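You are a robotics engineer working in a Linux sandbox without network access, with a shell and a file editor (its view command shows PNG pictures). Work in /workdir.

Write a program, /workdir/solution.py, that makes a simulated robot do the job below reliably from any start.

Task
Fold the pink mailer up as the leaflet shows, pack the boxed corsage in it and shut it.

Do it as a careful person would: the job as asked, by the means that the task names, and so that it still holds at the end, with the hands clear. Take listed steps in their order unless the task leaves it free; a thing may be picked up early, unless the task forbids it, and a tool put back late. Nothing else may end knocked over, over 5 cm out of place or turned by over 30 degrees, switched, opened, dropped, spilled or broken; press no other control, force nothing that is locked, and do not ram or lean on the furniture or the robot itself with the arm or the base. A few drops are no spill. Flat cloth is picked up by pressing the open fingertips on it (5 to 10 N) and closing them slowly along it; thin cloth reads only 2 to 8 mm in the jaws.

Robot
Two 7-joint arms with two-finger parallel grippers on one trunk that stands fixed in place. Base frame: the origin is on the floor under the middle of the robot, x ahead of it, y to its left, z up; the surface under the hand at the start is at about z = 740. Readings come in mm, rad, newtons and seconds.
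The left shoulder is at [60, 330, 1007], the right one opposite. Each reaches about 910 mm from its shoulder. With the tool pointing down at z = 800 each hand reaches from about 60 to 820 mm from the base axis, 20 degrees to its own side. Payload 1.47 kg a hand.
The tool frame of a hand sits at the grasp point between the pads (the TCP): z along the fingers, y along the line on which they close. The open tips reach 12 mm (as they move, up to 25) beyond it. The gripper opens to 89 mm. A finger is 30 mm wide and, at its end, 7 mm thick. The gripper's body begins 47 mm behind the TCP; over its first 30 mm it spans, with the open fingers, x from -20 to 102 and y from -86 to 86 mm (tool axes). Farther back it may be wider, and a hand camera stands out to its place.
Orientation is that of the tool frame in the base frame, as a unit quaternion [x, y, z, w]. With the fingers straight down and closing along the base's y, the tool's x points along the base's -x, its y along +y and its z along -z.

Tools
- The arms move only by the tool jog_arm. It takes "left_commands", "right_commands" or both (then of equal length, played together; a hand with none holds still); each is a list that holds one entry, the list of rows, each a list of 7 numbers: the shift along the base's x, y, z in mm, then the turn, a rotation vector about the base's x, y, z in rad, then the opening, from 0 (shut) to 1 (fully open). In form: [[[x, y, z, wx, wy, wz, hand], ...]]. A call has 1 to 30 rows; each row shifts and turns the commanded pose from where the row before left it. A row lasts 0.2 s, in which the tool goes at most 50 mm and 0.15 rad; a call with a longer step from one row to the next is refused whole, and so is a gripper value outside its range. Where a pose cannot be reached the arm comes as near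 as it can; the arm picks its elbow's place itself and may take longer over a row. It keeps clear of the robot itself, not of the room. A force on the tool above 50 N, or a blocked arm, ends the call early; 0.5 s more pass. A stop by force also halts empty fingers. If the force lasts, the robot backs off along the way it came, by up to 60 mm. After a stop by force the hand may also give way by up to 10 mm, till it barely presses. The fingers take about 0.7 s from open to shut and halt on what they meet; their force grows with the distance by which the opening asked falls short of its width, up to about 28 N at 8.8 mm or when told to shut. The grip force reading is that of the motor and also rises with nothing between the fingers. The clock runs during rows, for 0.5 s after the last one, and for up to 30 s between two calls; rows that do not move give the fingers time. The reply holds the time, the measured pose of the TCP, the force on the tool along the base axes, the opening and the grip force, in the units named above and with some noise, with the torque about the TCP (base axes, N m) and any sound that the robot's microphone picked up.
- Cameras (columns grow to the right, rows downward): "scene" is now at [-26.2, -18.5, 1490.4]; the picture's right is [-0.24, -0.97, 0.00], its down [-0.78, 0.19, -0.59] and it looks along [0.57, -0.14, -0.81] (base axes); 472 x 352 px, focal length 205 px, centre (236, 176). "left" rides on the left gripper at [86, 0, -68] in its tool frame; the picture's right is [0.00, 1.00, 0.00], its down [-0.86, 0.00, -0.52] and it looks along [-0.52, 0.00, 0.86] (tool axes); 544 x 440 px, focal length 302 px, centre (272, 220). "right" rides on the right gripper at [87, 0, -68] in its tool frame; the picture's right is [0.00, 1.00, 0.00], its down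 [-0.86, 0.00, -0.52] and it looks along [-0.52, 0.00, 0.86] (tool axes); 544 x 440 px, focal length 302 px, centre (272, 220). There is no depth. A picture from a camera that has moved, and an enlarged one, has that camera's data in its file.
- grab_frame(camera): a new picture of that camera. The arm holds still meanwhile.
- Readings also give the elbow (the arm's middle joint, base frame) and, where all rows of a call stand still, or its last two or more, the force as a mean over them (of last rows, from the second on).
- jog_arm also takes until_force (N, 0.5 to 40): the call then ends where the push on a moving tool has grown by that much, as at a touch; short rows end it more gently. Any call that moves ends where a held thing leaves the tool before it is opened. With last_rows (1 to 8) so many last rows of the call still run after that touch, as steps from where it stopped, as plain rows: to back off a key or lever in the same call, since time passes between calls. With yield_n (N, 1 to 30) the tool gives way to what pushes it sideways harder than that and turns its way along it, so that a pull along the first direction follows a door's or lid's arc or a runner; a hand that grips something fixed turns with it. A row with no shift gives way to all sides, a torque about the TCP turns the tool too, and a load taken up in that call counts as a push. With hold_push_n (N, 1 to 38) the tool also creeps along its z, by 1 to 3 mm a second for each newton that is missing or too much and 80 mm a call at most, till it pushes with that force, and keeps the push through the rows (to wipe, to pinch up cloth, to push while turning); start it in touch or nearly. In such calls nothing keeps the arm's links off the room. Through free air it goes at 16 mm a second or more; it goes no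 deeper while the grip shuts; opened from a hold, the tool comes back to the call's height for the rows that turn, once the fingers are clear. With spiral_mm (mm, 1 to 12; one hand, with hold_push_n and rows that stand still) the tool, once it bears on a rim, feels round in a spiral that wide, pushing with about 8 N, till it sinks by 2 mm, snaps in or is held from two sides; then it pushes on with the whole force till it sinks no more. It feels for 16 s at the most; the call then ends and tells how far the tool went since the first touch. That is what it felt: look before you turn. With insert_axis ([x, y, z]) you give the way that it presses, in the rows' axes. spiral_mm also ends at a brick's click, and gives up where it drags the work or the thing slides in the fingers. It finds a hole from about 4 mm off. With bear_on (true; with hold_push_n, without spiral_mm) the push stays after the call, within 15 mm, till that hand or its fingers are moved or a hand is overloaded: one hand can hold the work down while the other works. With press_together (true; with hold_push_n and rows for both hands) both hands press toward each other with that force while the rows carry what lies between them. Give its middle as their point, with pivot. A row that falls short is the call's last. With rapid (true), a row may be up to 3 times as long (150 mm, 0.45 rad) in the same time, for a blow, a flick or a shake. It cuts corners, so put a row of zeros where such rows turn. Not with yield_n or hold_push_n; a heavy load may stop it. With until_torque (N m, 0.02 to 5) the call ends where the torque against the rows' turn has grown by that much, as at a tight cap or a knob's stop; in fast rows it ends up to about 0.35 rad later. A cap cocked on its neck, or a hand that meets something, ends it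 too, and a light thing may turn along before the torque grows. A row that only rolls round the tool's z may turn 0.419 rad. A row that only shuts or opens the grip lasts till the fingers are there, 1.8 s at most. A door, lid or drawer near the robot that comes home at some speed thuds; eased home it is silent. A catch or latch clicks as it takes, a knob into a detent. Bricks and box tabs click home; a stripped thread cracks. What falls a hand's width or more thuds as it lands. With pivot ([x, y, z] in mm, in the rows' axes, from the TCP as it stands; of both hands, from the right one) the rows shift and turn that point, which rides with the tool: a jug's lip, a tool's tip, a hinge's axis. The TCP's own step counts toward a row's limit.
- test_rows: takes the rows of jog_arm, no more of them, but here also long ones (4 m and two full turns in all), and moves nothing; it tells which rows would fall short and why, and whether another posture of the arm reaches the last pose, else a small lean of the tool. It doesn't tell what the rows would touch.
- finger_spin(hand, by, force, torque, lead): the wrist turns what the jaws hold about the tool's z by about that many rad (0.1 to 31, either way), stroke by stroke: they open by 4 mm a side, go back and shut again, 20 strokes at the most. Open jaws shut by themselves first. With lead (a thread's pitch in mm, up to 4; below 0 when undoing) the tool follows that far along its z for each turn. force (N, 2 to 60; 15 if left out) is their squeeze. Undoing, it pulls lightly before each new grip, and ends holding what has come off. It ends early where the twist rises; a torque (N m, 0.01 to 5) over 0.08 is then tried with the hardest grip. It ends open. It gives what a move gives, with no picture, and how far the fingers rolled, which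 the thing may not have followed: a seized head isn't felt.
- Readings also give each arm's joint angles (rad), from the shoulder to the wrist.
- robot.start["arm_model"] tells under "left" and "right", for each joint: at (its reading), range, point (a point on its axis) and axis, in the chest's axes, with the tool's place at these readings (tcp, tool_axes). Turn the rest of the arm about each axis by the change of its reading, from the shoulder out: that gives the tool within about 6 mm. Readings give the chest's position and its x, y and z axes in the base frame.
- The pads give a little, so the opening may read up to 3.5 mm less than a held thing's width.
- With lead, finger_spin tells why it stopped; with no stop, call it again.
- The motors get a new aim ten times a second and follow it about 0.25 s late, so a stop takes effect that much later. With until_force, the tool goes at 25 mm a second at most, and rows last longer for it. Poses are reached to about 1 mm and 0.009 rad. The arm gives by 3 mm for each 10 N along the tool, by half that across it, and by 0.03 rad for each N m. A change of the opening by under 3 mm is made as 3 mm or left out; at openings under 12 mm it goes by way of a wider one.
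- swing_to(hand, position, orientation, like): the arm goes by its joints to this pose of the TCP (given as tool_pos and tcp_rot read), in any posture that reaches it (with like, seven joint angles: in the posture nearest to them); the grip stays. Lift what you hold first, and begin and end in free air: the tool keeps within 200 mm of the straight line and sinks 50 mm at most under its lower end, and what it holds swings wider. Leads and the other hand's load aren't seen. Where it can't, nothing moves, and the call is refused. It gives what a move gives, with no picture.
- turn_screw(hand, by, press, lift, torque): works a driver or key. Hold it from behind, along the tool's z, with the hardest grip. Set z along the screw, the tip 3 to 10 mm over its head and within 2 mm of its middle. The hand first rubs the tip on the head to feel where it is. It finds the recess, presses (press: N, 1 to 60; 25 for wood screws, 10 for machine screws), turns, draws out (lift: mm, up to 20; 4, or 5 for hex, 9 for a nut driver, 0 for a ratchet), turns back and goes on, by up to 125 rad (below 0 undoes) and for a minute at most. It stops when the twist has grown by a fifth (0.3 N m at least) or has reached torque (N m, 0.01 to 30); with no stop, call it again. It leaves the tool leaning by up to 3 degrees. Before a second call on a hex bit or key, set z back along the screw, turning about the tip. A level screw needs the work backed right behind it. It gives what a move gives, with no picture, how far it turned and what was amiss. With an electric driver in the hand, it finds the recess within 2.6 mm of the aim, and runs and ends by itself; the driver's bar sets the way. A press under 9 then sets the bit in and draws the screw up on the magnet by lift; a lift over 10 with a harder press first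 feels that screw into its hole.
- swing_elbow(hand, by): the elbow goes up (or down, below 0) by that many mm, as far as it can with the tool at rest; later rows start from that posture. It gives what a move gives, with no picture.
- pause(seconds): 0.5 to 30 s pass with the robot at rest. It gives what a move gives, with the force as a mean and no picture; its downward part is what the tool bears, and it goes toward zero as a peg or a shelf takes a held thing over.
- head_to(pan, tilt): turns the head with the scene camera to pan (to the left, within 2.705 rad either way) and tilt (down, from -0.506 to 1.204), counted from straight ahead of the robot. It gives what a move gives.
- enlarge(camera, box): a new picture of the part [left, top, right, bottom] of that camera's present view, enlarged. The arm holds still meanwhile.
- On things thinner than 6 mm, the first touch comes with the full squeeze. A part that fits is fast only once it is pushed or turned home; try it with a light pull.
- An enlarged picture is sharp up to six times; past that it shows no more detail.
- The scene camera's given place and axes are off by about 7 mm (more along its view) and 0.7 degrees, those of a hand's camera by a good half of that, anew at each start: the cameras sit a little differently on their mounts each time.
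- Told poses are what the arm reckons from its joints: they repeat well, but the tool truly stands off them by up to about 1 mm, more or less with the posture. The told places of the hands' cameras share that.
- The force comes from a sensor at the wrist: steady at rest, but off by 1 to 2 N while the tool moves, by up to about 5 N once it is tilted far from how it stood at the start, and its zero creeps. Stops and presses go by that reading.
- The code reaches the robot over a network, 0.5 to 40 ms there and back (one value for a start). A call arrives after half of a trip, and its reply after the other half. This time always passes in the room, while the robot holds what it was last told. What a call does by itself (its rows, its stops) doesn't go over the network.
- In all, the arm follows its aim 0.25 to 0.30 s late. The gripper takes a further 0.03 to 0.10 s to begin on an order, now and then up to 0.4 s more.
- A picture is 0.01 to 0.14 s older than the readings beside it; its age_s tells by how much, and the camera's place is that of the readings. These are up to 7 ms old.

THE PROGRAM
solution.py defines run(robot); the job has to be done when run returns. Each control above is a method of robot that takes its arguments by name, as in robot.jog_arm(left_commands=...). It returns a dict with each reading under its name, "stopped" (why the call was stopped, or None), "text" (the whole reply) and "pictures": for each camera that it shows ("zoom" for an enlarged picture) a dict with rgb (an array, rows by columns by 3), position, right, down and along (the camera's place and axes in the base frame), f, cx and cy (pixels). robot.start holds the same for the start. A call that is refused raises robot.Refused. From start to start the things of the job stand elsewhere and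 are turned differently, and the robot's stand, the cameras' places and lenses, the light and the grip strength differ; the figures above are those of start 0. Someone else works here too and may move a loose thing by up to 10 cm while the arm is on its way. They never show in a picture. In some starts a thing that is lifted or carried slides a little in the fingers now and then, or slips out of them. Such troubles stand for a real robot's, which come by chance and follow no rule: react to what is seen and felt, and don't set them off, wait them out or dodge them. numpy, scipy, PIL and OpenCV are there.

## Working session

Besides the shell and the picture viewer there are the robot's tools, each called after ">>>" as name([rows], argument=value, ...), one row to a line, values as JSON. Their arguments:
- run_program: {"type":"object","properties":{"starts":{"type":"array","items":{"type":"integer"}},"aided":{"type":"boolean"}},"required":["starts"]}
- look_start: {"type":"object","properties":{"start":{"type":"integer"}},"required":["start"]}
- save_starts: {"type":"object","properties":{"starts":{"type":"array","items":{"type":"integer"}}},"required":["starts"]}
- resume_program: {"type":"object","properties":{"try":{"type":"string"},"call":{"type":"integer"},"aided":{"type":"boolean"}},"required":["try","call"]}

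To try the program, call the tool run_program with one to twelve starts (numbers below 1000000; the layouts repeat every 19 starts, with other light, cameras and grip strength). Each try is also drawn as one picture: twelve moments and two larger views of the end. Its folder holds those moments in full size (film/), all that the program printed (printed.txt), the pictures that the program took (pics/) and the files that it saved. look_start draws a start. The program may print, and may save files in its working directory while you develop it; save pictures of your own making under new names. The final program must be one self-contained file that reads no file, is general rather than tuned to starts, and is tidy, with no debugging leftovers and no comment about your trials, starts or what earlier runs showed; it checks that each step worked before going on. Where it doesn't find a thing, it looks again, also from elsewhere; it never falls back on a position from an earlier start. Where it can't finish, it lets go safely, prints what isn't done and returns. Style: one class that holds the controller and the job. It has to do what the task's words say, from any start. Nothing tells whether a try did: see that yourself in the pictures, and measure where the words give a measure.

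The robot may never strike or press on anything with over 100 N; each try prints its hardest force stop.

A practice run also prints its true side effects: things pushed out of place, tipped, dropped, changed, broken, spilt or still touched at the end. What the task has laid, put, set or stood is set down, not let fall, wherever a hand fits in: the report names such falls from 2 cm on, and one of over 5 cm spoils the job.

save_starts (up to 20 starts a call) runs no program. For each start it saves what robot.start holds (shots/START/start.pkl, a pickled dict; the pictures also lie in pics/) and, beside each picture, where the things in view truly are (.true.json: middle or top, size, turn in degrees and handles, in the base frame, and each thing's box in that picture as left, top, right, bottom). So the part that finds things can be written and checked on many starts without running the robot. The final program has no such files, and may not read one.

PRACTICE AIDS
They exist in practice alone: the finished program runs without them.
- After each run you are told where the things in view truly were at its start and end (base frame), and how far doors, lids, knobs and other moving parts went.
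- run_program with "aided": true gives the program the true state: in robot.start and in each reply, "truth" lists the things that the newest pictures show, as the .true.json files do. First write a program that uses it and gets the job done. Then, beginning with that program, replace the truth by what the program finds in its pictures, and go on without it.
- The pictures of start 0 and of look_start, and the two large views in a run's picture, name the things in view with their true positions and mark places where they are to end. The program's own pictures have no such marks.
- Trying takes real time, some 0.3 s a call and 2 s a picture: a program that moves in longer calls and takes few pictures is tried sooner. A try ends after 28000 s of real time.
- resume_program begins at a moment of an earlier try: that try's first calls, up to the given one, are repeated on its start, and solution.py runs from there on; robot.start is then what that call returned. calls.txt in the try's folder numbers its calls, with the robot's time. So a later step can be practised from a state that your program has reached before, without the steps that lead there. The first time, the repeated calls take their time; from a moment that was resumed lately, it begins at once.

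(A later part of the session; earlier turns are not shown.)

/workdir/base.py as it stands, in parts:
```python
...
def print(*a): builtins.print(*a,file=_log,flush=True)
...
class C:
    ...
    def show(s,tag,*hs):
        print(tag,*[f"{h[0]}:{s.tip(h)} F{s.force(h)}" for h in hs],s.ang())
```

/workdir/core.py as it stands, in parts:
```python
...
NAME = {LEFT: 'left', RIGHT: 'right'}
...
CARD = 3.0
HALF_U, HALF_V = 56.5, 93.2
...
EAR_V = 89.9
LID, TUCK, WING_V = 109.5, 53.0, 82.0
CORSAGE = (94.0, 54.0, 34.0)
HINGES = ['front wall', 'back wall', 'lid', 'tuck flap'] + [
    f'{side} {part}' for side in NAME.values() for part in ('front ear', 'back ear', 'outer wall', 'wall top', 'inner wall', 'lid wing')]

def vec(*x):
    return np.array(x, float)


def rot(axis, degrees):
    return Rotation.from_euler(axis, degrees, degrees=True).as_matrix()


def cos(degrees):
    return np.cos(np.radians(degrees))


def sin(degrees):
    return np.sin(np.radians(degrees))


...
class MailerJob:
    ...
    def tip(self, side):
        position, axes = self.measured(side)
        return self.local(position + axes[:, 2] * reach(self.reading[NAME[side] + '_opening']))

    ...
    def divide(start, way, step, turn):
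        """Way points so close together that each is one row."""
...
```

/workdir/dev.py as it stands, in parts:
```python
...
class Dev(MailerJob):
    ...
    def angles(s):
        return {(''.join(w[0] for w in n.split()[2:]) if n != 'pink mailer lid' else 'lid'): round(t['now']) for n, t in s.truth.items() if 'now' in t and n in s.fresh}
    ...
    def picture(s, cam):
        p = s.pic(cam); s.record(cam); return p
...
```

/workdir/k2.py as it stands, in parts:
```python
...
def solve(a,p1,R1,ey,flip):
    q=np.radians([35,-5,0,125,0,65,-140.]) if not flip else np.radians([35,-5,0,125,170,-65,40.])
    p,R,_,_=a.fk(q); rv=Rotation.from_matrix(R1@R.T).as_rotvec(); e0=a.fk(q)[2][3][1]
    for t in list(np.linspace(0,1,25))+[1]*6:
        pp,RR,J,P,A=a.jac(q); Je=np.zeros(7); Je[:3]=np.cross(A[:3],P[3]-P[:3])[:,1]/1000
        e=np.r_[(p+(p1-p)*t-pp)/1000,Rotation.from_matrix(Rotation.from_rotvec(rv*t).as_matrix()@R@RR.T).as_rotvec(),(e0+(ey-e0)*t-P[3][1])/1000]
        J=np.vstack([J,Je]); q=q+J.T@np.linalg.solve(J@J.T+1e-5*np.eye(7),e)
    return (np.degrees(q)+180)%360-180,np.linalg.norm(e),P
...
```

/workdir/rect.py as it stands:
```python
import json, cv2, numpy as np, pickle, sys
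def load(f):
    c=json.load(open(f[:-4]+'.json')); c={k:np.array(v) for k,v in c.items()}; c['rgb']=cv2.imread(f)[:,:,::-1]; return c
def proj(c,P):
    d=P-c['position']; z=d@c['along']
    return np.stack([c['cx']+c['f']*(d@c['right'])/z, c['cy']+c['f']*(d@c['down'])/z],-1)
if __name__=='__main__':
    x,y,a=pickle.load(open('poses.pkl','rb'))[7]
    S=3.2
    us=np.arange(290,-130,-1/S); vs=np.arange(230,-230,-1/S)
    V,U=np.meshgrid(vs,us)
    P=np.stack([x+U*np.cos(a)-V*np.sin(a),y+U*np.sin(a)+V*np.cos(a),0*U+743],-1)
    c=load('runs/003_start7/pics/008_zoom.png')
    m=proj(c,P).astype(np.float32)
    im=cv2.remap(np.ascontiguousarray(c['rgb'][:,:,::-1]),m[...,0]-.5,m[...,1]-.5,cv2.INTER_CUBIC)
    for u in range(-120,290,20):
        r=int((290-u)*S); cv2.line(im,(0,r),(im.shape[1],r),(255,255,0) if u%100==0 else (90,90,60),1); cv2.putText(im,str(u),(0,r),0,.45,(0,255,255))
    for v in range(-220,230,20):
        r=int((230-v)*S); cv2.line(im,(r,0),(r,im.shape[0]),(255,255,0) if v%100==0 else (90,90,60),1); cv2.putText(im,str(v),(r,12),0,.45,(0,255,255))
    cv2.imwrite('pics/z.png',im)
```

View /workdir/pics/z.png

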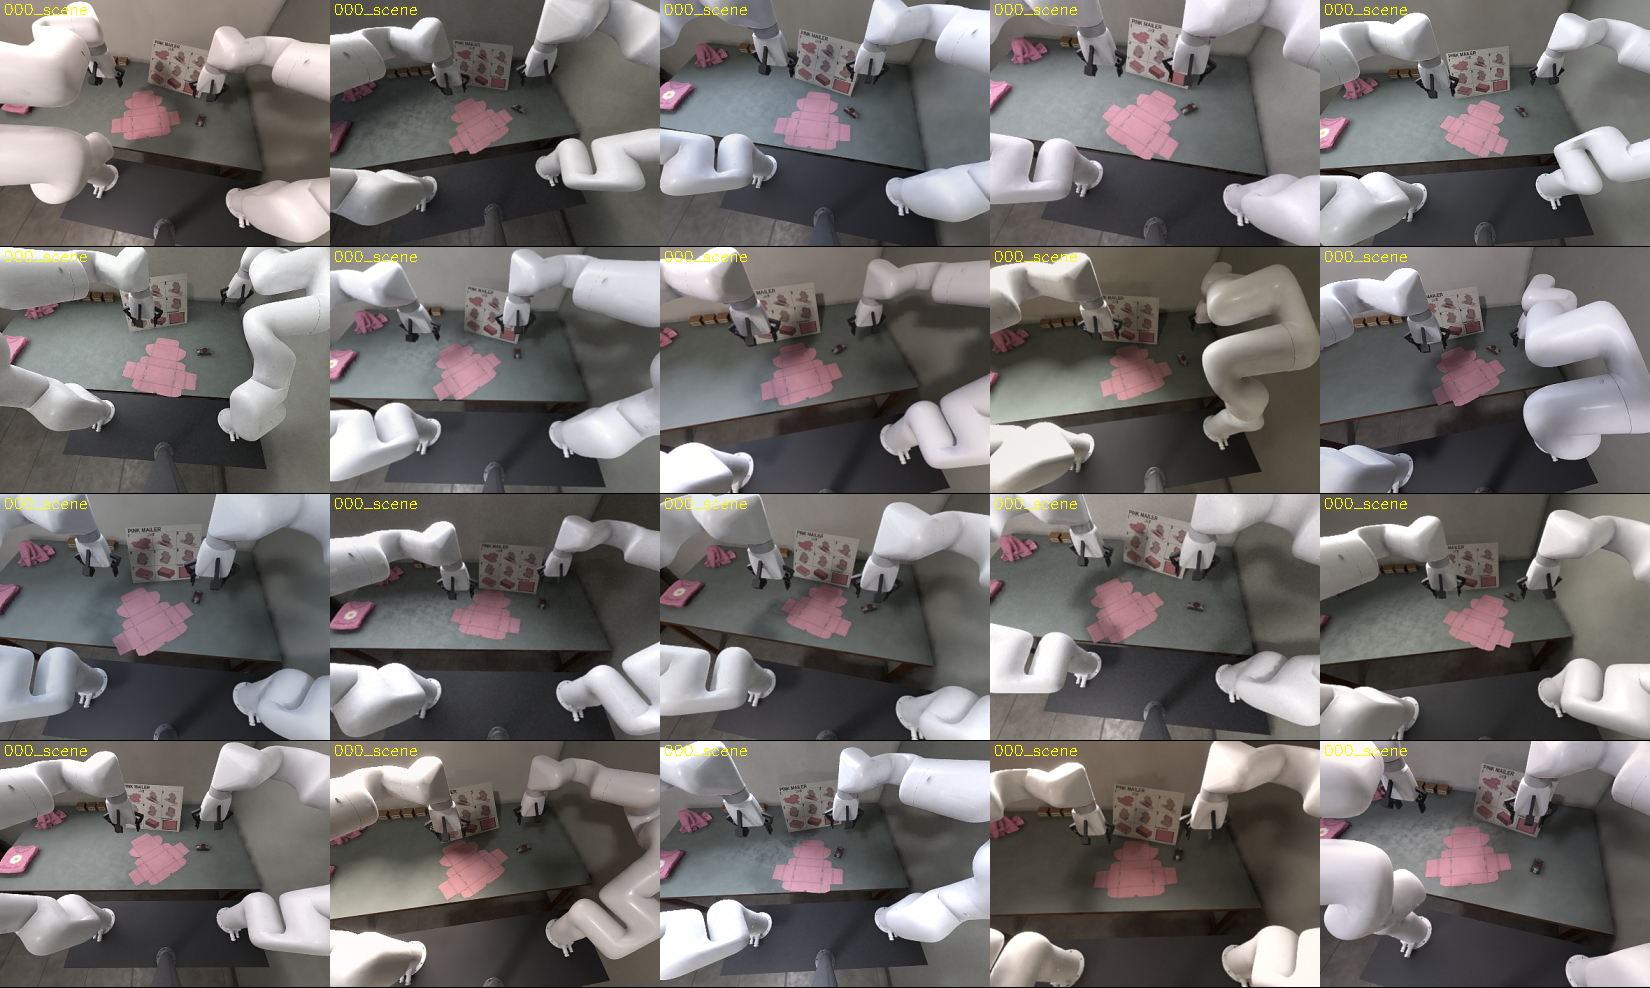

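```bash
cd /workdir && cat > data.py <<'EOF'
import json, glob, numpy as np, cv2
from rect import load, proj
def records(run):
    R=[json.loads(l) for l in open(f'runs/{run}/looks.jsonl')]
    F=[f for f in sorted(glob.glob(f'runs/{run}/pics/*.png')) if '/000_' not in f]
    out=[]
    for r,f in zip(R,F):
        assert f.endswith(r['cam']+'.png'),(f,r['cam'])
        r['file']=f; out.append(r)
    return out
def looks(run):
    """groups: list of records that belong to one look"""
    R=records(run); G=[]
    for r in R:
        if 'look' in r['step'] and G and r['cam'] in('zoom','scene') and 'look' in G[-1][0]['step']: G[-1].append(r)
        else: G.append([r])
    return G
EOF
python3 - <<'EOF'
from data import *
G=looks('081_start24')
print(' '.join(f"{i}:{g[0]['step'][0]}/{g[0]['cam'][0]}" for i,g in enumerate(G)))
ims=[]
for i in (34,45):
    for r in G[i][:2]:
        c=load(r['file']); f=c['rgb'].astype(np.float32)
        M=f[...,0]+f[...,2]-2*f[...,1]; M2=f[...,0]-f[...,1]
        g=cv2.GaussianBlur(f,(0,0),0.7); L=(g[...,0]-g[...,1])/(g[...,0]+g[...,1]+10)
        row=[c['rgb'][:,:,::-1]]+[cv2.cvtColor(np.clip(a,0,255).astype(np.uint8),cv2.COLOR_GRAY2BGR) for a in (M2*3+40,L*600+40)]
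        ims.append(np.hstack([cv2.resize(a,(540,400)) for a in row]))
cv2.imwrite('pics/z.png',np.vstack(ims))
EOF
```

```text
Traceback (most recent call last):
  File "<stdin>", line 3, in <module>
  File "<stdin>", line 3, in <genexpr>
IndexError: list index out of range
```

View /workdir/pics/z.png

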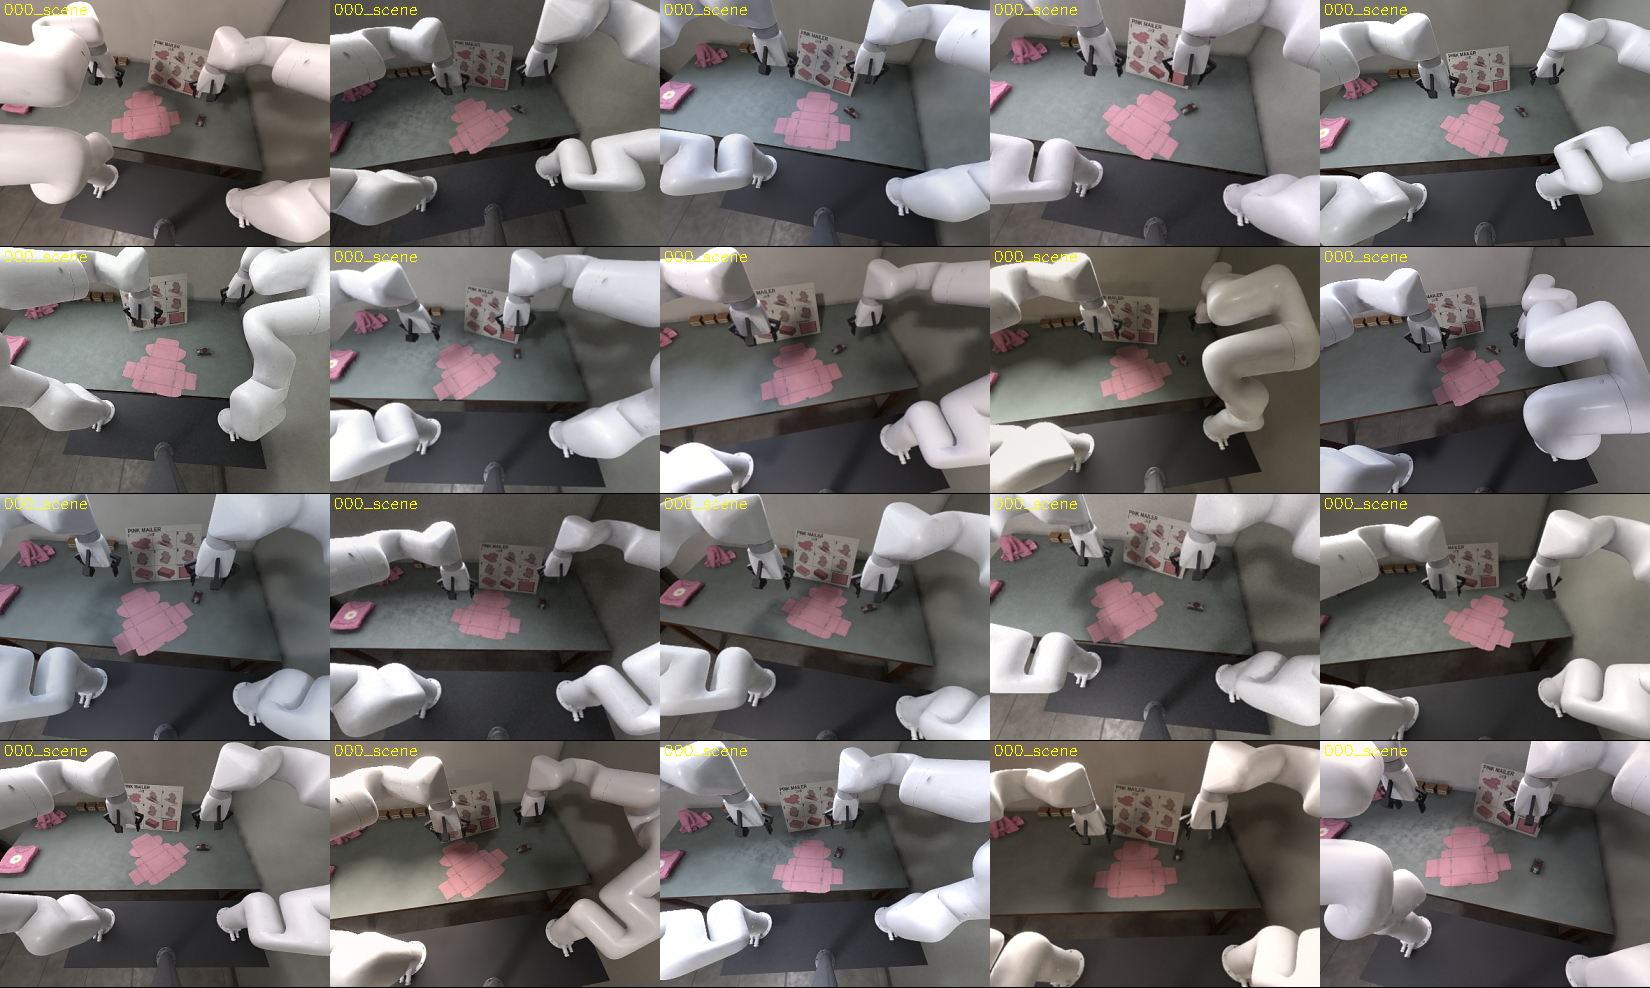

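```bash
cd /workdir && python3 - <<'EOF'
from data import *
G=looks('081_start24')
print(' '.join(f"{i}:{(g[0]['step'] or ['-'])[0]}/{g[0]['cam'][0]}{len(g)}" for i,g in enumerate(G)))
ims=[]
for i in (33,46):
    for r in G[i][:2]:
        c=load(r['file']); f=c['rgb'].astype(np.float32)
        M2=f[...,0]-f[...,1]
        g=cv2.GaussianBlur(f,(0,0),0.7); L=(g[...,0]-g[...,1])/(g[...,0]+g[...,1]+10)
        row=[c['rgb'][:,:,::-1]]+[cv2.cvtColor(np.clip(a,0,255).astype(np.uint8),cv2.COLOR_GRAY2BGR) for a in (M2*3+40,L*600+40)]
        ims.append(np.hstack([cv2.resize(a,(480,360)) for a in row]))
cv2.imwrite('pics/z.png',np.vstack(ims))
EOF
```

```text
0:survey/s1 1:survey/s1 2:survey/z1 3:survey/l1 4:survey/l1 5:survey/l1 6:survey/r1 7:survey/r1 8:survey/r1 9:survey/z1 10:drag/r3 11:drag/r3 12:hold/l3 13:front_wall/r3 14:front_wall/r3 15:front_wall/r3 16:front_wall/r3 17:front_wall/r3 18:back_wall/r3 19:back_wall/r3 20:back_wall/r3 21:hold/l3 22:back_over/r3 23:back_over/r3 24:tow/r3 25:tow/r3 26:hold/r3 27:ears/l3 28:ears/l3 29:ears/l3 30:straddle/l3 31:ears/r3 32:ears/r3 33:ears/r3 34:side_wall/r3 35:side_wall/r3 36:side_wall/r3 37:side_wall/r3 38:lid_back/l3 39:lid_back/l3 40:side_wall/l3 41:side_wall/l3 42:side_wall/l3 43:side_wall/l3 44:tuck/r3 45:tuck/r3 46:wing/r3 47:wing/r3 48:take_wall/r3 49:wing/l3 50:wing/l3 51:pack/s1 52:pack/z1 53:pack/r1 54:pack/z1 55:pack/r1 56:pack/z1 57:pack/r1 58:pack/z1 59:steady/l3 60:shut/r3 61:shut/r3 62:picture/r1 63:-/z1 64:picture/s1
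```

View /workdir/pics/z.png

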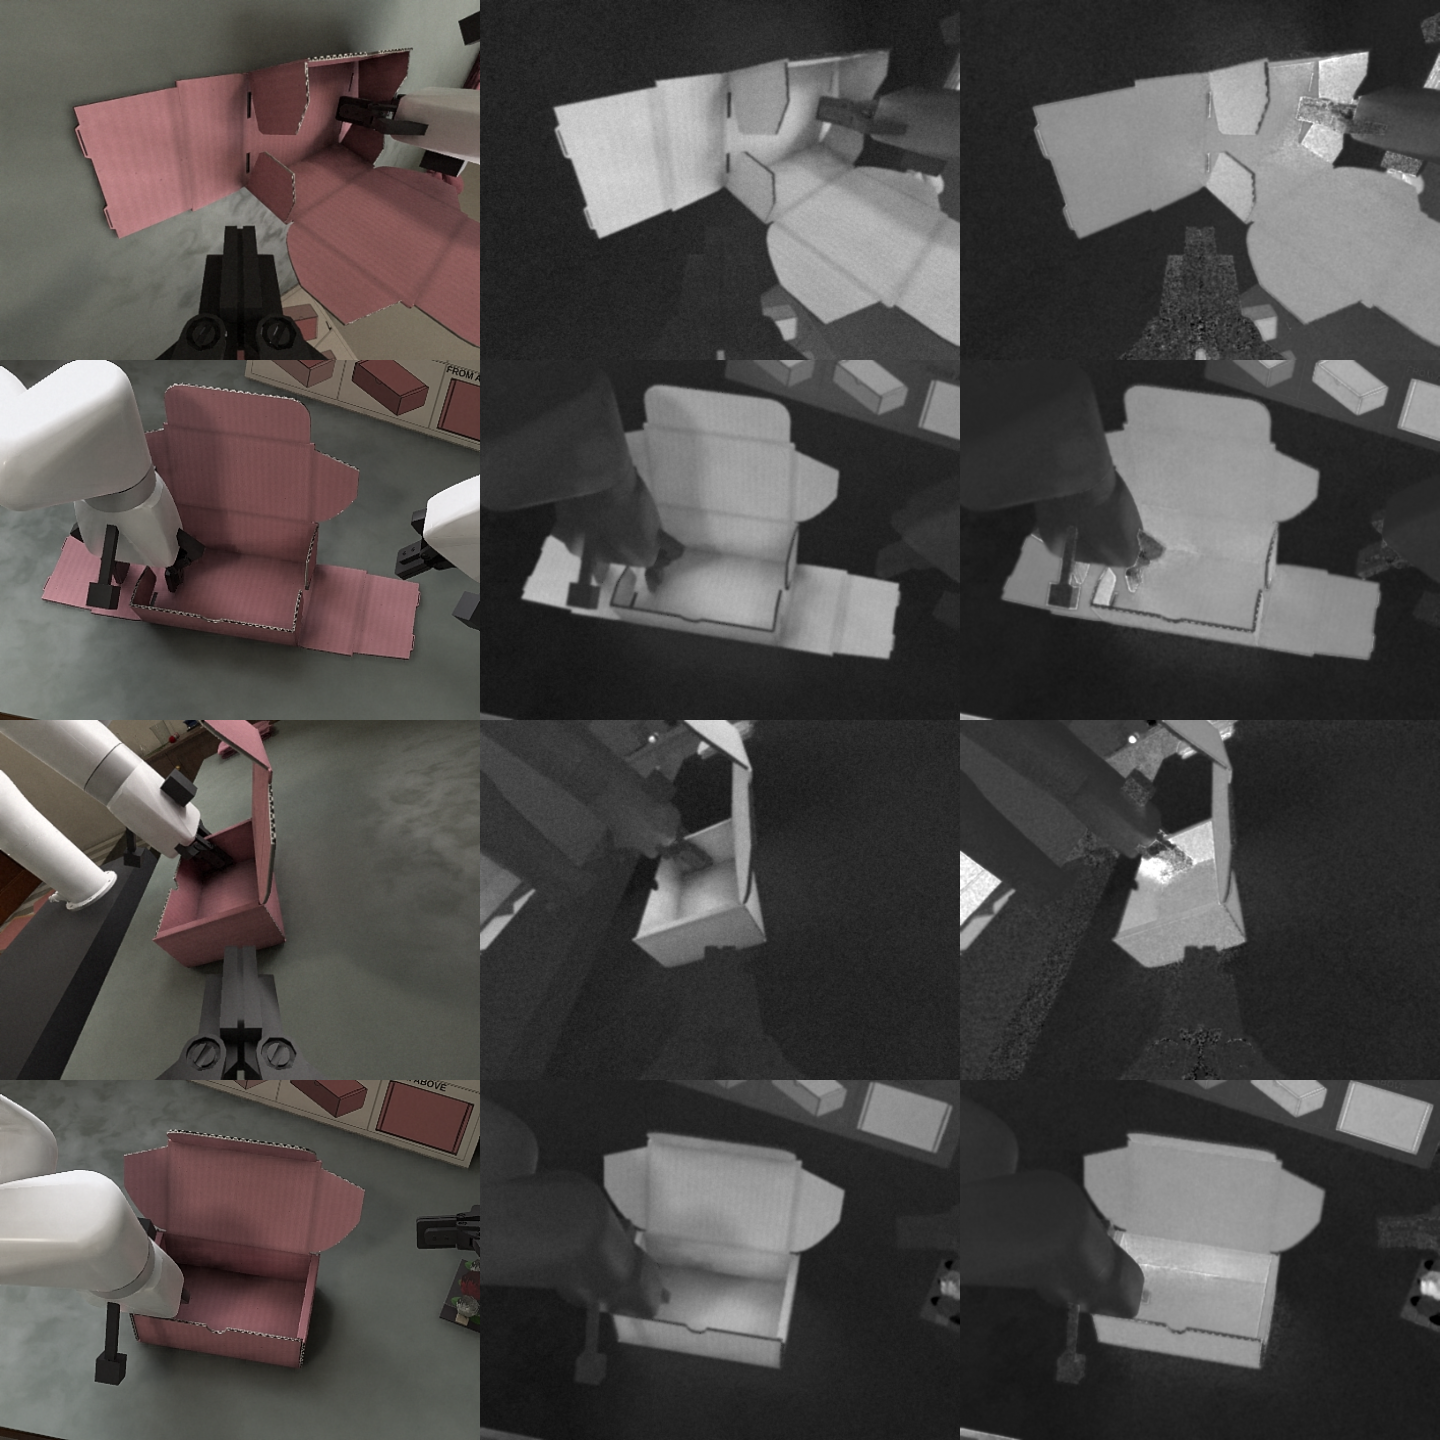

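```bash
cd /workdir && cat > vis.py <<'EOF'
import cv2
import numpy as np
from scipy.spatial.transform import Rotation
from core import *


def arc(u, v, radius, first, last):
    return [(u + radius * cos(angle), v + radius * sin(angle)) for angle in np.linspace(first, last, 5)]


def across(*corners):
    """The corners of a panel that is symmetric about the mailer's middle line, from those of its left half."""
    return [(corners[0][0], -corners[0][1]), *corners, *[(u, -v) for u, v in corners[:0:-1]]]


def along(*corners):
    return [(u, v) for v, u in across(*[corner[::-1] for corner in corners])]


def cut_pattern():
    """Each panel's parent and its corners in the flat blank; the first two are the ends of its crease."""
    ear = [(113.5, EAR_V), (59.8, EAR_V), (59.8, 143), (98, 143), (113.5, 118)]
    panels = {'base': (None, across((-HALF_U, HALF_V), (HALF_U, HALF_V))),
              'front wall': ('base', across((-HALF_U, EAR_V), (-115.3, EAR_V), (-115.3, 11), (-107, 4))),
              'back wall': ('base', across((HALF_U, EAR_V), (115.5, EAR_V))),
              'lid': ('back wall', across((115.5, WING_V), (225, WING_V))),
              'tuck flap': ('lid', across((225, 78), *arc(260, 60, 18, 90, 0)))}
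    for side, name in NAME.items():
        half = {'front ear': ('front wall', [(-u, v) for u, v in ear]),
                'back ear': ('back wall', ear),
                'outer wall': ('base', along((58, HALF_V), (58, 152.4))),
                'wall top': (name + ' outer wall', along((58, 152.4), (58, 159.1))),
                'inner wall': (name + ' wall top', along((54.5, 159.1), (51, 216.5))),
                'lid wing': ('lid', [(118.5, WING_V), (218.5, WING_V), (201.5, 132.5), (165, 132.5), (141, 118), (126, 104), (119.5, 90)])}
        panels.update({f'{name} {part}': (parent, [(u, side * v) for u, v in corners]) for part, (parent, corners) in half.items()})
    return panels


def outline_points(panels, spacing=5.0):
    """Points along every panel's border: panel number, place, outward direction, and whether the card is cut there;
    also a map of the blank with the panels' numbers, two cells to the millimetre."""
    numbers, found = np.full((1200, 1200), 255, np.uint8), []
    for number, (_, corners) in enumerate(panels.values()):
        corners = np.array(corners)
        cv2.fillPoly(numbers, [np.int32(corners[:, ::-1] * 2 + 600)], number)
        turn = np.sign(cv2.contourArea(np.float32(corners), True))
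        for start, end in zip(corners, np.roll(corners, -1, 0)):
            length = np.linalg.norm(end - start)
            count, (du, dv) = max(1, int(length / spacing)), (end - start) / length
            found += [(number, *start + (end - start) * (k + 0.5) / count, turn * dv, -turn * du) for k in range(count)]
    found = np.array(found)
    beyond = np.int32((found[:, 1:3] + 1.2 * found[:, 3:5]) * 2 + 600)
    flat = np.zeros((len(found), 1))
    return found[:, 0].astype(int), np.hstack([found[:, 1:3], flat]), np.hstack([found[:, 3:5], flat]), numbers[*beyond.T] == 255, numbers


PANELS = cut_pattern()
HINGES = list(PANELS)[1:]
PANEL_OF, BORDER, OUTWARD, IS_CUT, PANEL_MAP = outline_points(PANELS)
CAMERAS = ['scene', 'left', 'right']


def sample(image, pixels):
    spots = np.float32(pixels - 0.5).reshape(-1, pixels.shape[-2], 2)
    return cv2.remap(image, spots, None, cv2.INTER_LINEAR).reshape(pixels.shape[:-1] + image.shape[2:])


class Vision:
    table = 740.0

    def view(self, picture, camera, blur=0.9):
        rgb = np.float32(picture['rgb'])
        red = cv2.GaussianBlur(rgb[..., 0] - rgb[..., 1], (0, 0), blur)
        red /= max(np.percentile(red, 99), 25)
        slope = np.dstack([cv2.Sobel(red, -1, 1, 0), cv2.Sobel(red, -1, 0, 1)]) / 8 * 2.5 * np.hypot(blur, 0.9)
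        return dict(picture, camera=CAMERAS.index(camera), red=red, slope=slope,
                    axes=np.array([picture['right'], picture['down'], picture['along']], float).T)

    def camera(self, view, mounts=None):
        mount = (self.mounts if mounts is None else mounts)[view['camera']]
        return view['position'] + view['axes'] @ mount[:3], view['axes'] @ Rotation.from_rotvec(mount[3:], degrees=True).as_matrix()

    def project(self, view, points, mounts=None):
        """Pixels of points of the base frame, and the pixels to a millimetre there."""
        eye, axes = self.camera(view, mounts)
        seen = (points - eye) @ axes
        scale = view['f'] / np.maximum(seen[..., 2], 20)
        return seen[..., :2] * scale[..., None] + (view['cx'], view['cy']), scale

    def rays(self, view, pixels):
        flat = (pixels - (view['cx'], view['cy'])) / view['f']
        return np.concatenate([flat, np.ones_like(flat[..., :1])], -1) @ self.camera(view)[1].T

    def frames(self, shape):
        """Turn and shift that take each panel from the flat blank to its place; shape is x, y, heading and the creases' angles."""
        frames = {'base': (rot('z', shape[2]), vec(*shape[:2], self.table + CARD / 2))}
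        for name, angle in zip(HINGES, shape[3:]):
            (turn, shift), crease = frames[PANELS[name][0]], np.argmax(PANEL_OF == len(frames))
            bent = turn @ cv2.Rodrigues(np.radians(angle) * vec(OUTWARD[crease, 1] * -1, OUTWARD[crease, 0], 0))[0]
            frames[name] = bent, shift + (turn - bent) @ BORDER[crease]
        return map(np.array, zip(*frames.values()))

    def border(self, shape, faces):
        turns, shifts = self.frames(shape)
        return np.einsum('nij,nj->ni', turns[PANEL_OF], BORDER + np.outer(faces, (0, 0, CARD / 2))) + shifts[PANEL_OF]

    def edges(self, view, shape):
        """The border as this camera sees it: which face bounds the pink, pixels, outward normals, scale and where it shows."""
        (turns, shifts), eye = self.frames(shape), self.camera(view)[0]
        eyes = np.einsum('pji,pj->pi', turns, eye - shifts)
        toward = eyes[PANEL_OF] - BORDER
        toward /= np.linalg.norm(toward, axis=1, keepdims=True)
        faces = np.sign(toward[:, 2]) * IS_CUT
        points, outward = self.border(shape, faces), np.einsum('nij,nj->ni', turns[PANEL_OF], OUTWARD)
        pixels, scale = self.project(view, points)
        tangent = self.project(view, points + np.cross(turns[PANEL_OF, :, 2], outward))[0] - pixels
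        normals = tangent[:, ::-1] * (1, -1) / np.linalg.norm(tangent, axis=1, keepdims=True)
        normals *= np.sign(np.sum(normals * (self.project(view, points + outward)[0] - pixels), 1))[:, None]
        pixels = pixels + normals * (scale * CARD / 2 * ~IS_CUT)[:, None]

        def nearest(gap):
            rays = np.einsum('pji,nj->pni', turns, self.rays(view, pixels + normals * (gap * scale)[:, None]))
            depth = -eyes[:, None, 2] / np.where(rays[..., 2] == 0, 1e-9, rays[..., 2])
            cells = np.int32(np.clip((eyes[:, None, :2] + rays[..., :2] * depth[..., None]) * 2 + 600, 0, 1199))
            hit = (PANEL_MAP[cells[..., 0], cells[..., 1]] == np.arange(len(turns))[:, None]) & (depth > 0)
            return np.where(hit, depth, np.inf).min(0)

        depth, beyond = view['f'] / scale, nearest(3.5)
        flutes = IS_CUT & (np.sum(toward * OUTWARD, 1) > 0.35) & (beyond > depth)
        shows = (nearest(-2) > depth - 8) & (np.isinf(beyond) | flutes) & (np.abs(toward[:, 2]) > 0.04)
        shows &= np.all((pixels > 6) & (pixels < np.array(view['red'].shape[::-1]) - 6), 1) & (depth > 30)
        return faces, pixels, normals, scale, shows

    def fall(self, view, pixels, normals):
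        """How steeply the pink ends at these pixels, going outward; about 1 at a clear edge."""
        return -np.sum(sample(view['slope'], pixels) * normals, -1)

    def support(self, views, shape, panels=slice(None)):
        """How many border points are seen to be edges, and how many should show."""
        seen = due = 0
        for view in views:
            _, pixels, normals, scale, shows = self.edges(view, shape)
            fall = self.fall(view, pixels + normals * scale[:, None] * vec(-1, 0, 1)[:, None, None], normals).max(0)
            seen, due = seen + np.sum((np.clip(3 * fall - 0.4, 0, 1) * shows)[panels]), due + np.sum(shows[panels])
        return seen, due

    def fit(self, views, shape, slack, ranges=(6, 4, 2.5, 2), mount_slack=None):
        """Draws the shape onto the edges that the views show; slack is how far each of its numbers may be off.
        With mount_slack, the cameras' mounts are fitted too."""
        count = len(shape)
        state = prior = np.concatenate([shape, self.mounts.ravel()])
        slack = np.concatenate([slack, np.zeros(self.mounts.size) if mount_slack is None else mount_slack.ravel()])
        free = np.flatnonzero(slack)
        for span in ranges:
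            rows, misses, weights = [], [], []
            for view in views:
                faces, pixels, normals, scale, shows = self.edges(view, state[:count])
                offsets = np.linspace(-span, span, 33)[:, None] * np.maximum(scale, 0.8) / scale
                fall = self.fall(view, pixels + normals * (offsets * scale)[..., None], normals)
                best = np.argmax(fall * np.hanning(49)[8:-8, None], 0)
                near = (np.abs(offsets - np.choose(0, [offsets[best, np.arange(len(best))]])) * scale < 1.6) * np.maximum(fall - 0.6 * fall[best, np.arange(len(best))], 0)
                shows &= (near.sum(0) > 0) & (fall.max(0) > 0.17)

                def places(numbers):
                    return np.sum(self.project(view, self.border(numbers[:count], faces), numbers[count:].reshape(-1, 6))[0] * normals, 1) / scale

                here = places(state)
                rows.append(np.array([(places(state + 0.1 * np.eye(len(state))[k]) - here) * 10 for k in free]).T[shows])
                misses.append((offsets * near).sum(0)[shows] / near.sum(0)[shows])
                weights.append((np.clip(2.5 * fall.max(0), 0, 1) ** 2 / (0.6 + view['f'] / scale / 400) ** 2)[shows])
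                if DEBUG is not None: DEBUG[id(view)] = (shows, misses[-1], pixels, normals, scale)
            rows, misses, weights = np.vstack(rows), np.concatenate(misses), np.concatenate(weights)
            stiff, step = slack[free] ** -2.0, np.zeros(len(free))
            for width in span * vec(1, 0.6, 0.4, 0.3):
                pull = rows.T * weights / (1 + ((misses - rows @ step) / width) ** 2) ** 2
                step = np.linalg.solve(pull @ rows + np.diag(stiff), pull @ misses + stiff * (prior - state)[free])
            state = state.copy()
            state[free] += step
            self.mounts = state[count:].reshape(-1, 6)
        return state[:count]

    def search(self, view, shape, span, swing, step):
        """The place and heading near those of the shape at which the border best fits the view."""
        coarse = self.view(view, CAMERAS[view['camera']], 0.5 * step * self.project(view, vec(*shape[:2], self.table))[1])
        faces, _, normals, _, shows = self.edges(view, shape)
        shifts = np.mgrid[-span:span + 1:step, -span:span + 1:step, :1].reshape(3, -1).T
        best = (-np.inf, shape)
        for turn in np.arange(-swing, swing + 0.1, step / 3):
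            turned = shape + np.eye(len(shape))[2] * turn
            normals = self.edges(view, turned)[2][shows][::3]
            pixels = self.project(view, self.border(turned, faces)[shows][::3] + shifts[:, None])[0]
            score = np.clip(self.fall(coarse, pixels, normals), -0.6, 0.6).sum(1)
            if score.max() > best[0]:
                turned[:2] += shifts[score.argmax(), :2]
                best = score.max(), turned
        return best[1]

DEBUG = None
EOF
cat > v1.py <<'EOF'
import sys, time, pickle
from data import *
from vis import *
import vis
np.set_printoptions(precision=1, suppress=True, linewidth=200)
def calibrate(run, dbg=False):
    R=records(run); V=Vision(); V.mounts=np.zeros((3,6))
    t=time.time()
    sv=[r for r in R if r['step'] and r['step'][0]=='survey'] if 'step' in R[0] else R[:10]
    views=[V.view(load(r['file']),'scene' if r['cam']=='zoom' else r['cam']) for r in sv]
    truth=np.median([r['pose'] for r in sv if r['pose']],0)
    shape=np.zeros(19); shape[:2]=420,80
    shape=V.search(views[0],shape,300,60,15); c=shape[:3]-truth
    sl=np.zeros(19); sl[:3]=30,30,10
    shape=V.fit([views[2]],shape,sl,(15,10,6,3)); c2=shape[:3]-truth
    ms=np.array([[5,5,9,.7,.7,.7],[3,3,4,.4,.4,.4],[3,3,4,.4,.4,.4]])
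    shape=V.fit(views[3:],shape,sl,(25,18,12,8,5,3,2,2),ms)
    print(run,'coarse',c,'zoom',c2,'fine',shape[:3]-truth,'supp',np.array([np.divide(*V.support([v],shape)) for v in views[3:]]).round(2).tolist(),f'{time.time()-t:.1f}s')
    if dbg: print(V.mounts.round(2))
    return V,shape,views,truth
if __name__=='__main__':
    for run in sys.argv[1:]: calibrate(run,len(sys.argv)<3)
EOF
python3 v1.py 081_start24 2>&1 | tail -12; python3 v1.py 081_start10 081_start14 081_start37 080_start0 080_start7 080_start11 080_start17 2>&1 | tail
```

```text
081_start24 coarse [-6.6  3.8  0.9] zoom [-7.9  6.6  0.9] fine [-0.5 -0.5 -0.2] supp [0.96, 0.92, 0.85, 0.92, 0.97, 0.96, 0.99] 1.4s
[[ 1.1 -3.8  1.7 -0.   0.5  0.9]
 [-3.9 -1.9  2.4  0.2 -0.   0.1]
 [ 1.4 -5.   5.7  0.5  0.   0.5]]
081_start10 coarse [ 8.  13.2 -2. ] zoom [ 8.3  7.6 -0.5] fine [ 1.2 -0.3  0.1] supp [0.96, 0.97, 0.96, 0.97, 0.9, 0.9, 0.98] 1.4s
081_start14 coarse [10.4 -1.2 -0.9] zoom [ 5.8  4.5 -0.1] fine [ 1.4 -0.8 -0.3] supp [0.92, 0.9, 0.92, 0.97, 0.96, 0.95, 0.98] 1.4s
081_start37 coarse [0.  6.2 1.1] zoom [-5.2  4.2 -0.7] fine [0.5 0.9 0.1] supp [0.95, 0.92, 0.78, 0.96, 0.94, 0.96, 0.98] 1.4s
080_start0 coarse [-6.4 -4.   0.7] zoom [-6.7  4.3  0.4] fine [-1.3  0.2  0.3] supp [0.83, 0.81, 0.92, 0.95, 0.93, 0.83, 0.98] 1.4s
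080_start7 coarse [0.4 1.8 2.3] zoom [1.1 2.9 0.1] fine [-0.2 -1.  -0.1] supp [0.95, 0.9, 0.9, 0.96, 0.95, 0.93, 0.97] 1.4s
080_start11 coarse [-2.6  2.   1.8] zoom [-6.5  6.4  0.4] fine [-0.5  0.  -0. ] supp [0.87, 0.89, 0.71, 0.91, 0.94, 0.87, 0.93] 1.5s
080_start17 coarse [22.4 -2.   0.7] zoom [15.6 -3.8 -0.5] fine [-0.9  0.4  0.3] supp [0.89, 0.95, 0.96, 0.86, 0.84, 0.77, 0.96] 1.3s
```

```bash
cd /workdir && cat > v2.py <<'EOF'
from v1 import *
import io, contextlib
acc=[[] for _ in BORDER]; mos=[]
S=3
U,Vv=np.meshgrid(np.arange(290,-130,-1/S),np.arange(230,-230,-1/S),indexing='ij')
for run in '081_start24 081_start10 081_start14 081_start37 080_start0 080_start7 080_start11 080_start17'.split():
    vis.DEBUG={}
    with contextlib.redirect_stdout(io.StringIO()): V,shape,views,truth=calibrate(run)
    for v in views[3:9]:
        shows,m,*_=vis.DEBUG[id(v)]
        for i,x in zip(np.flatnonzero(shows),m): acc[i].append(x)
        if len(mos)<24:
            P=np.stack([U,Vv,0*U],-1)@rot('z',shape[2]).T+(*shape[:2],743)
            px,sc=V.project(v,P); im=cv2.remap(v['red'],np.float32(px-.5),None,cv2.INTER_LINEAR,borderValue=np.nan); im[sc<0.9]=np.nan; mos.append(im.astype(np.float16))
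med=np.array([np.median(a) if len(a)>5 else np.nan for a in acc])
for p,name in enumerate(PANELS):
    idx=np.flatnonzero((PANEL_OF==p)&IS_CUT); out=[]
    if not len(idx): continue
    groups=np.split(idx,np.flatnonzero(np.abs(np.diff(OUTWARD[idx],axis=0)).sum(1)>1e-6)+1)
    for g in groups:
        if np.isfinite(med[g]).any():
            x=med[g][np.isfinite(med[g])]
            out.append(f"({BORDER[g,0].mean():.0f},{BORDER[g,1].mean():.0f}) "+('/'.join(f'{v:.1f}' for v in x[np.linspace(0,len(x)-1,min(3,len(x))).astype(int)])))
    print(name,'|',' '.join(out))
im=np.nanpercentile(np.array(mos,np.float32)[:,:,:700],70,axis=0) if 0 else np.nanmedian(np.array(mos)[:,:,:720].astype(np.float32),axis=0)
im=cv2.cvtColor(np.clip(np.nan_to_num(im)*200+30,0,255).astype(np.uint8),cv2.COLOR_GRAY2BGR)
for _,c in PANELS.values():
    c=np.array(c); cv2.polylines(im,[np.int32(np.stack([(230-c[:,1])*S,(290-c[:,0])*S],1)*16)],True,(0,0,255),1,cv2.LINE_AA,4)
cv2.imwrite('pics/z.png',np.ascontiguousarray(np.rot90(im)))
EOF
python3 v2.py 2>&1 | grep -v Warn | tail -20
```

```text
  im=np.nanpercentile(np.array(mos,np.float32)[:,:,:700],70,axis=0) if 0 else np.nanmedian(np.array(mos)[:,:,:720].astype(np.float32),axis=0)
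base | 
front wall | (-59,90) 1.0 (-115,50) 0.3/0.4/0.3 (-111,8) -0.7/-1.2 (-107,0) -1.3 (-111,-8) -1.2/-0.7 (-115,-50) 0.2/0.3/0.2 (-59,-90) 0.8
back wall | (59,90) 1.1 (116,-27) 1.0/0.8 (59,-90) 0.8
lid | (170,82) 0.9/0.8 (225,0) 0.5/0.6 (170,-82) 0.7/0.8
tuck flap | (242,78) -0.2/-0.2/-0.5 (263,77) -0.8 (270,75) -1.0 (275,70) -0.9 (277,63) -0.5 (278,0) -0.1/0.2/-0.1 (277,-63) -0.5 (275,-70) -0.9 (270,-75) -1.0 (263,-77) -0.8 (242,-78) -0.5/-0.1/-0.0
left front ear | (-60,116) -0.3/-0.5/-1.0 (-79,143) -0.8/-0.1/-0.0 (-106,130) -0.4/-0.7/-1.0 (-114,104) -1.0/-0.6/0.1
left back ear | (60,116) -0.7/-0.8 (79,143) -0.9/-0.2/-0.3 (106,130) -0.4/-0.7/-1.0 (114,104) -0.9/-0.4/0.3
left outer wall | (58,123) 0.3/0.3 (-58,123) 0.2/0.1
left wall top | (58,156) -1.4 (0,159) -1.0/-1.3 (-58,156) -1.3
left inner wall | (53,188) -0.4/-0.1/0.0 (-0,216) -0.0/0.0/0.1 (-53,188) 0.0/-0.2/-0.5
left lid wing | (210,107) 0.5/0.2/-0.1 (183,132) -0.3/-0.2/-0.2 (153,125) -0.0/0.1/-0.4 (134,111) -0.5/-0.3/-0.7 (123,97) -0.5/0.0/0.0 (119,86) -0.4
right front ear | (-60,-116) -0.3/-0.9/-1.0 (-79,-143) -0.7/-0.1/-0.2 (-106,-130) -0.4/-0.6/-0.9 (-114,-104) -0.9/-0.5/0.1
right back ear | (60,-116) -0.5/-0.7 (79,-143) -0.8/-0.2/-0.3 (106,-130) -0.3/-0.6/-0.9 (114,-104) -1.0/-0.4/0.2
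right outer wall | (58,-123) 0.4/0.4 (-58,-123) 0.1/0.1
right wall top | (58,-156) -1.4 (0,-159) -1.0/-1.3 (-58,-156) -1.3
right inner wall | (53,-188) -0.3/-0.0/0.1 (-0,-216) -0.0/0.1/0.0 (-53,-188) -0.1/-0.2/-0.4
right lid wing | (210,-107) 0.5/0.3/-0.1 (183,-132) -0.3/-0.1/-0.2 (153,-125) -0.1/0.1/-0.4 (134,-111) -0.4/-0.2/-0.6 (123,-97) -0.4/0.1/0.1 (119,-86) -0.4
```

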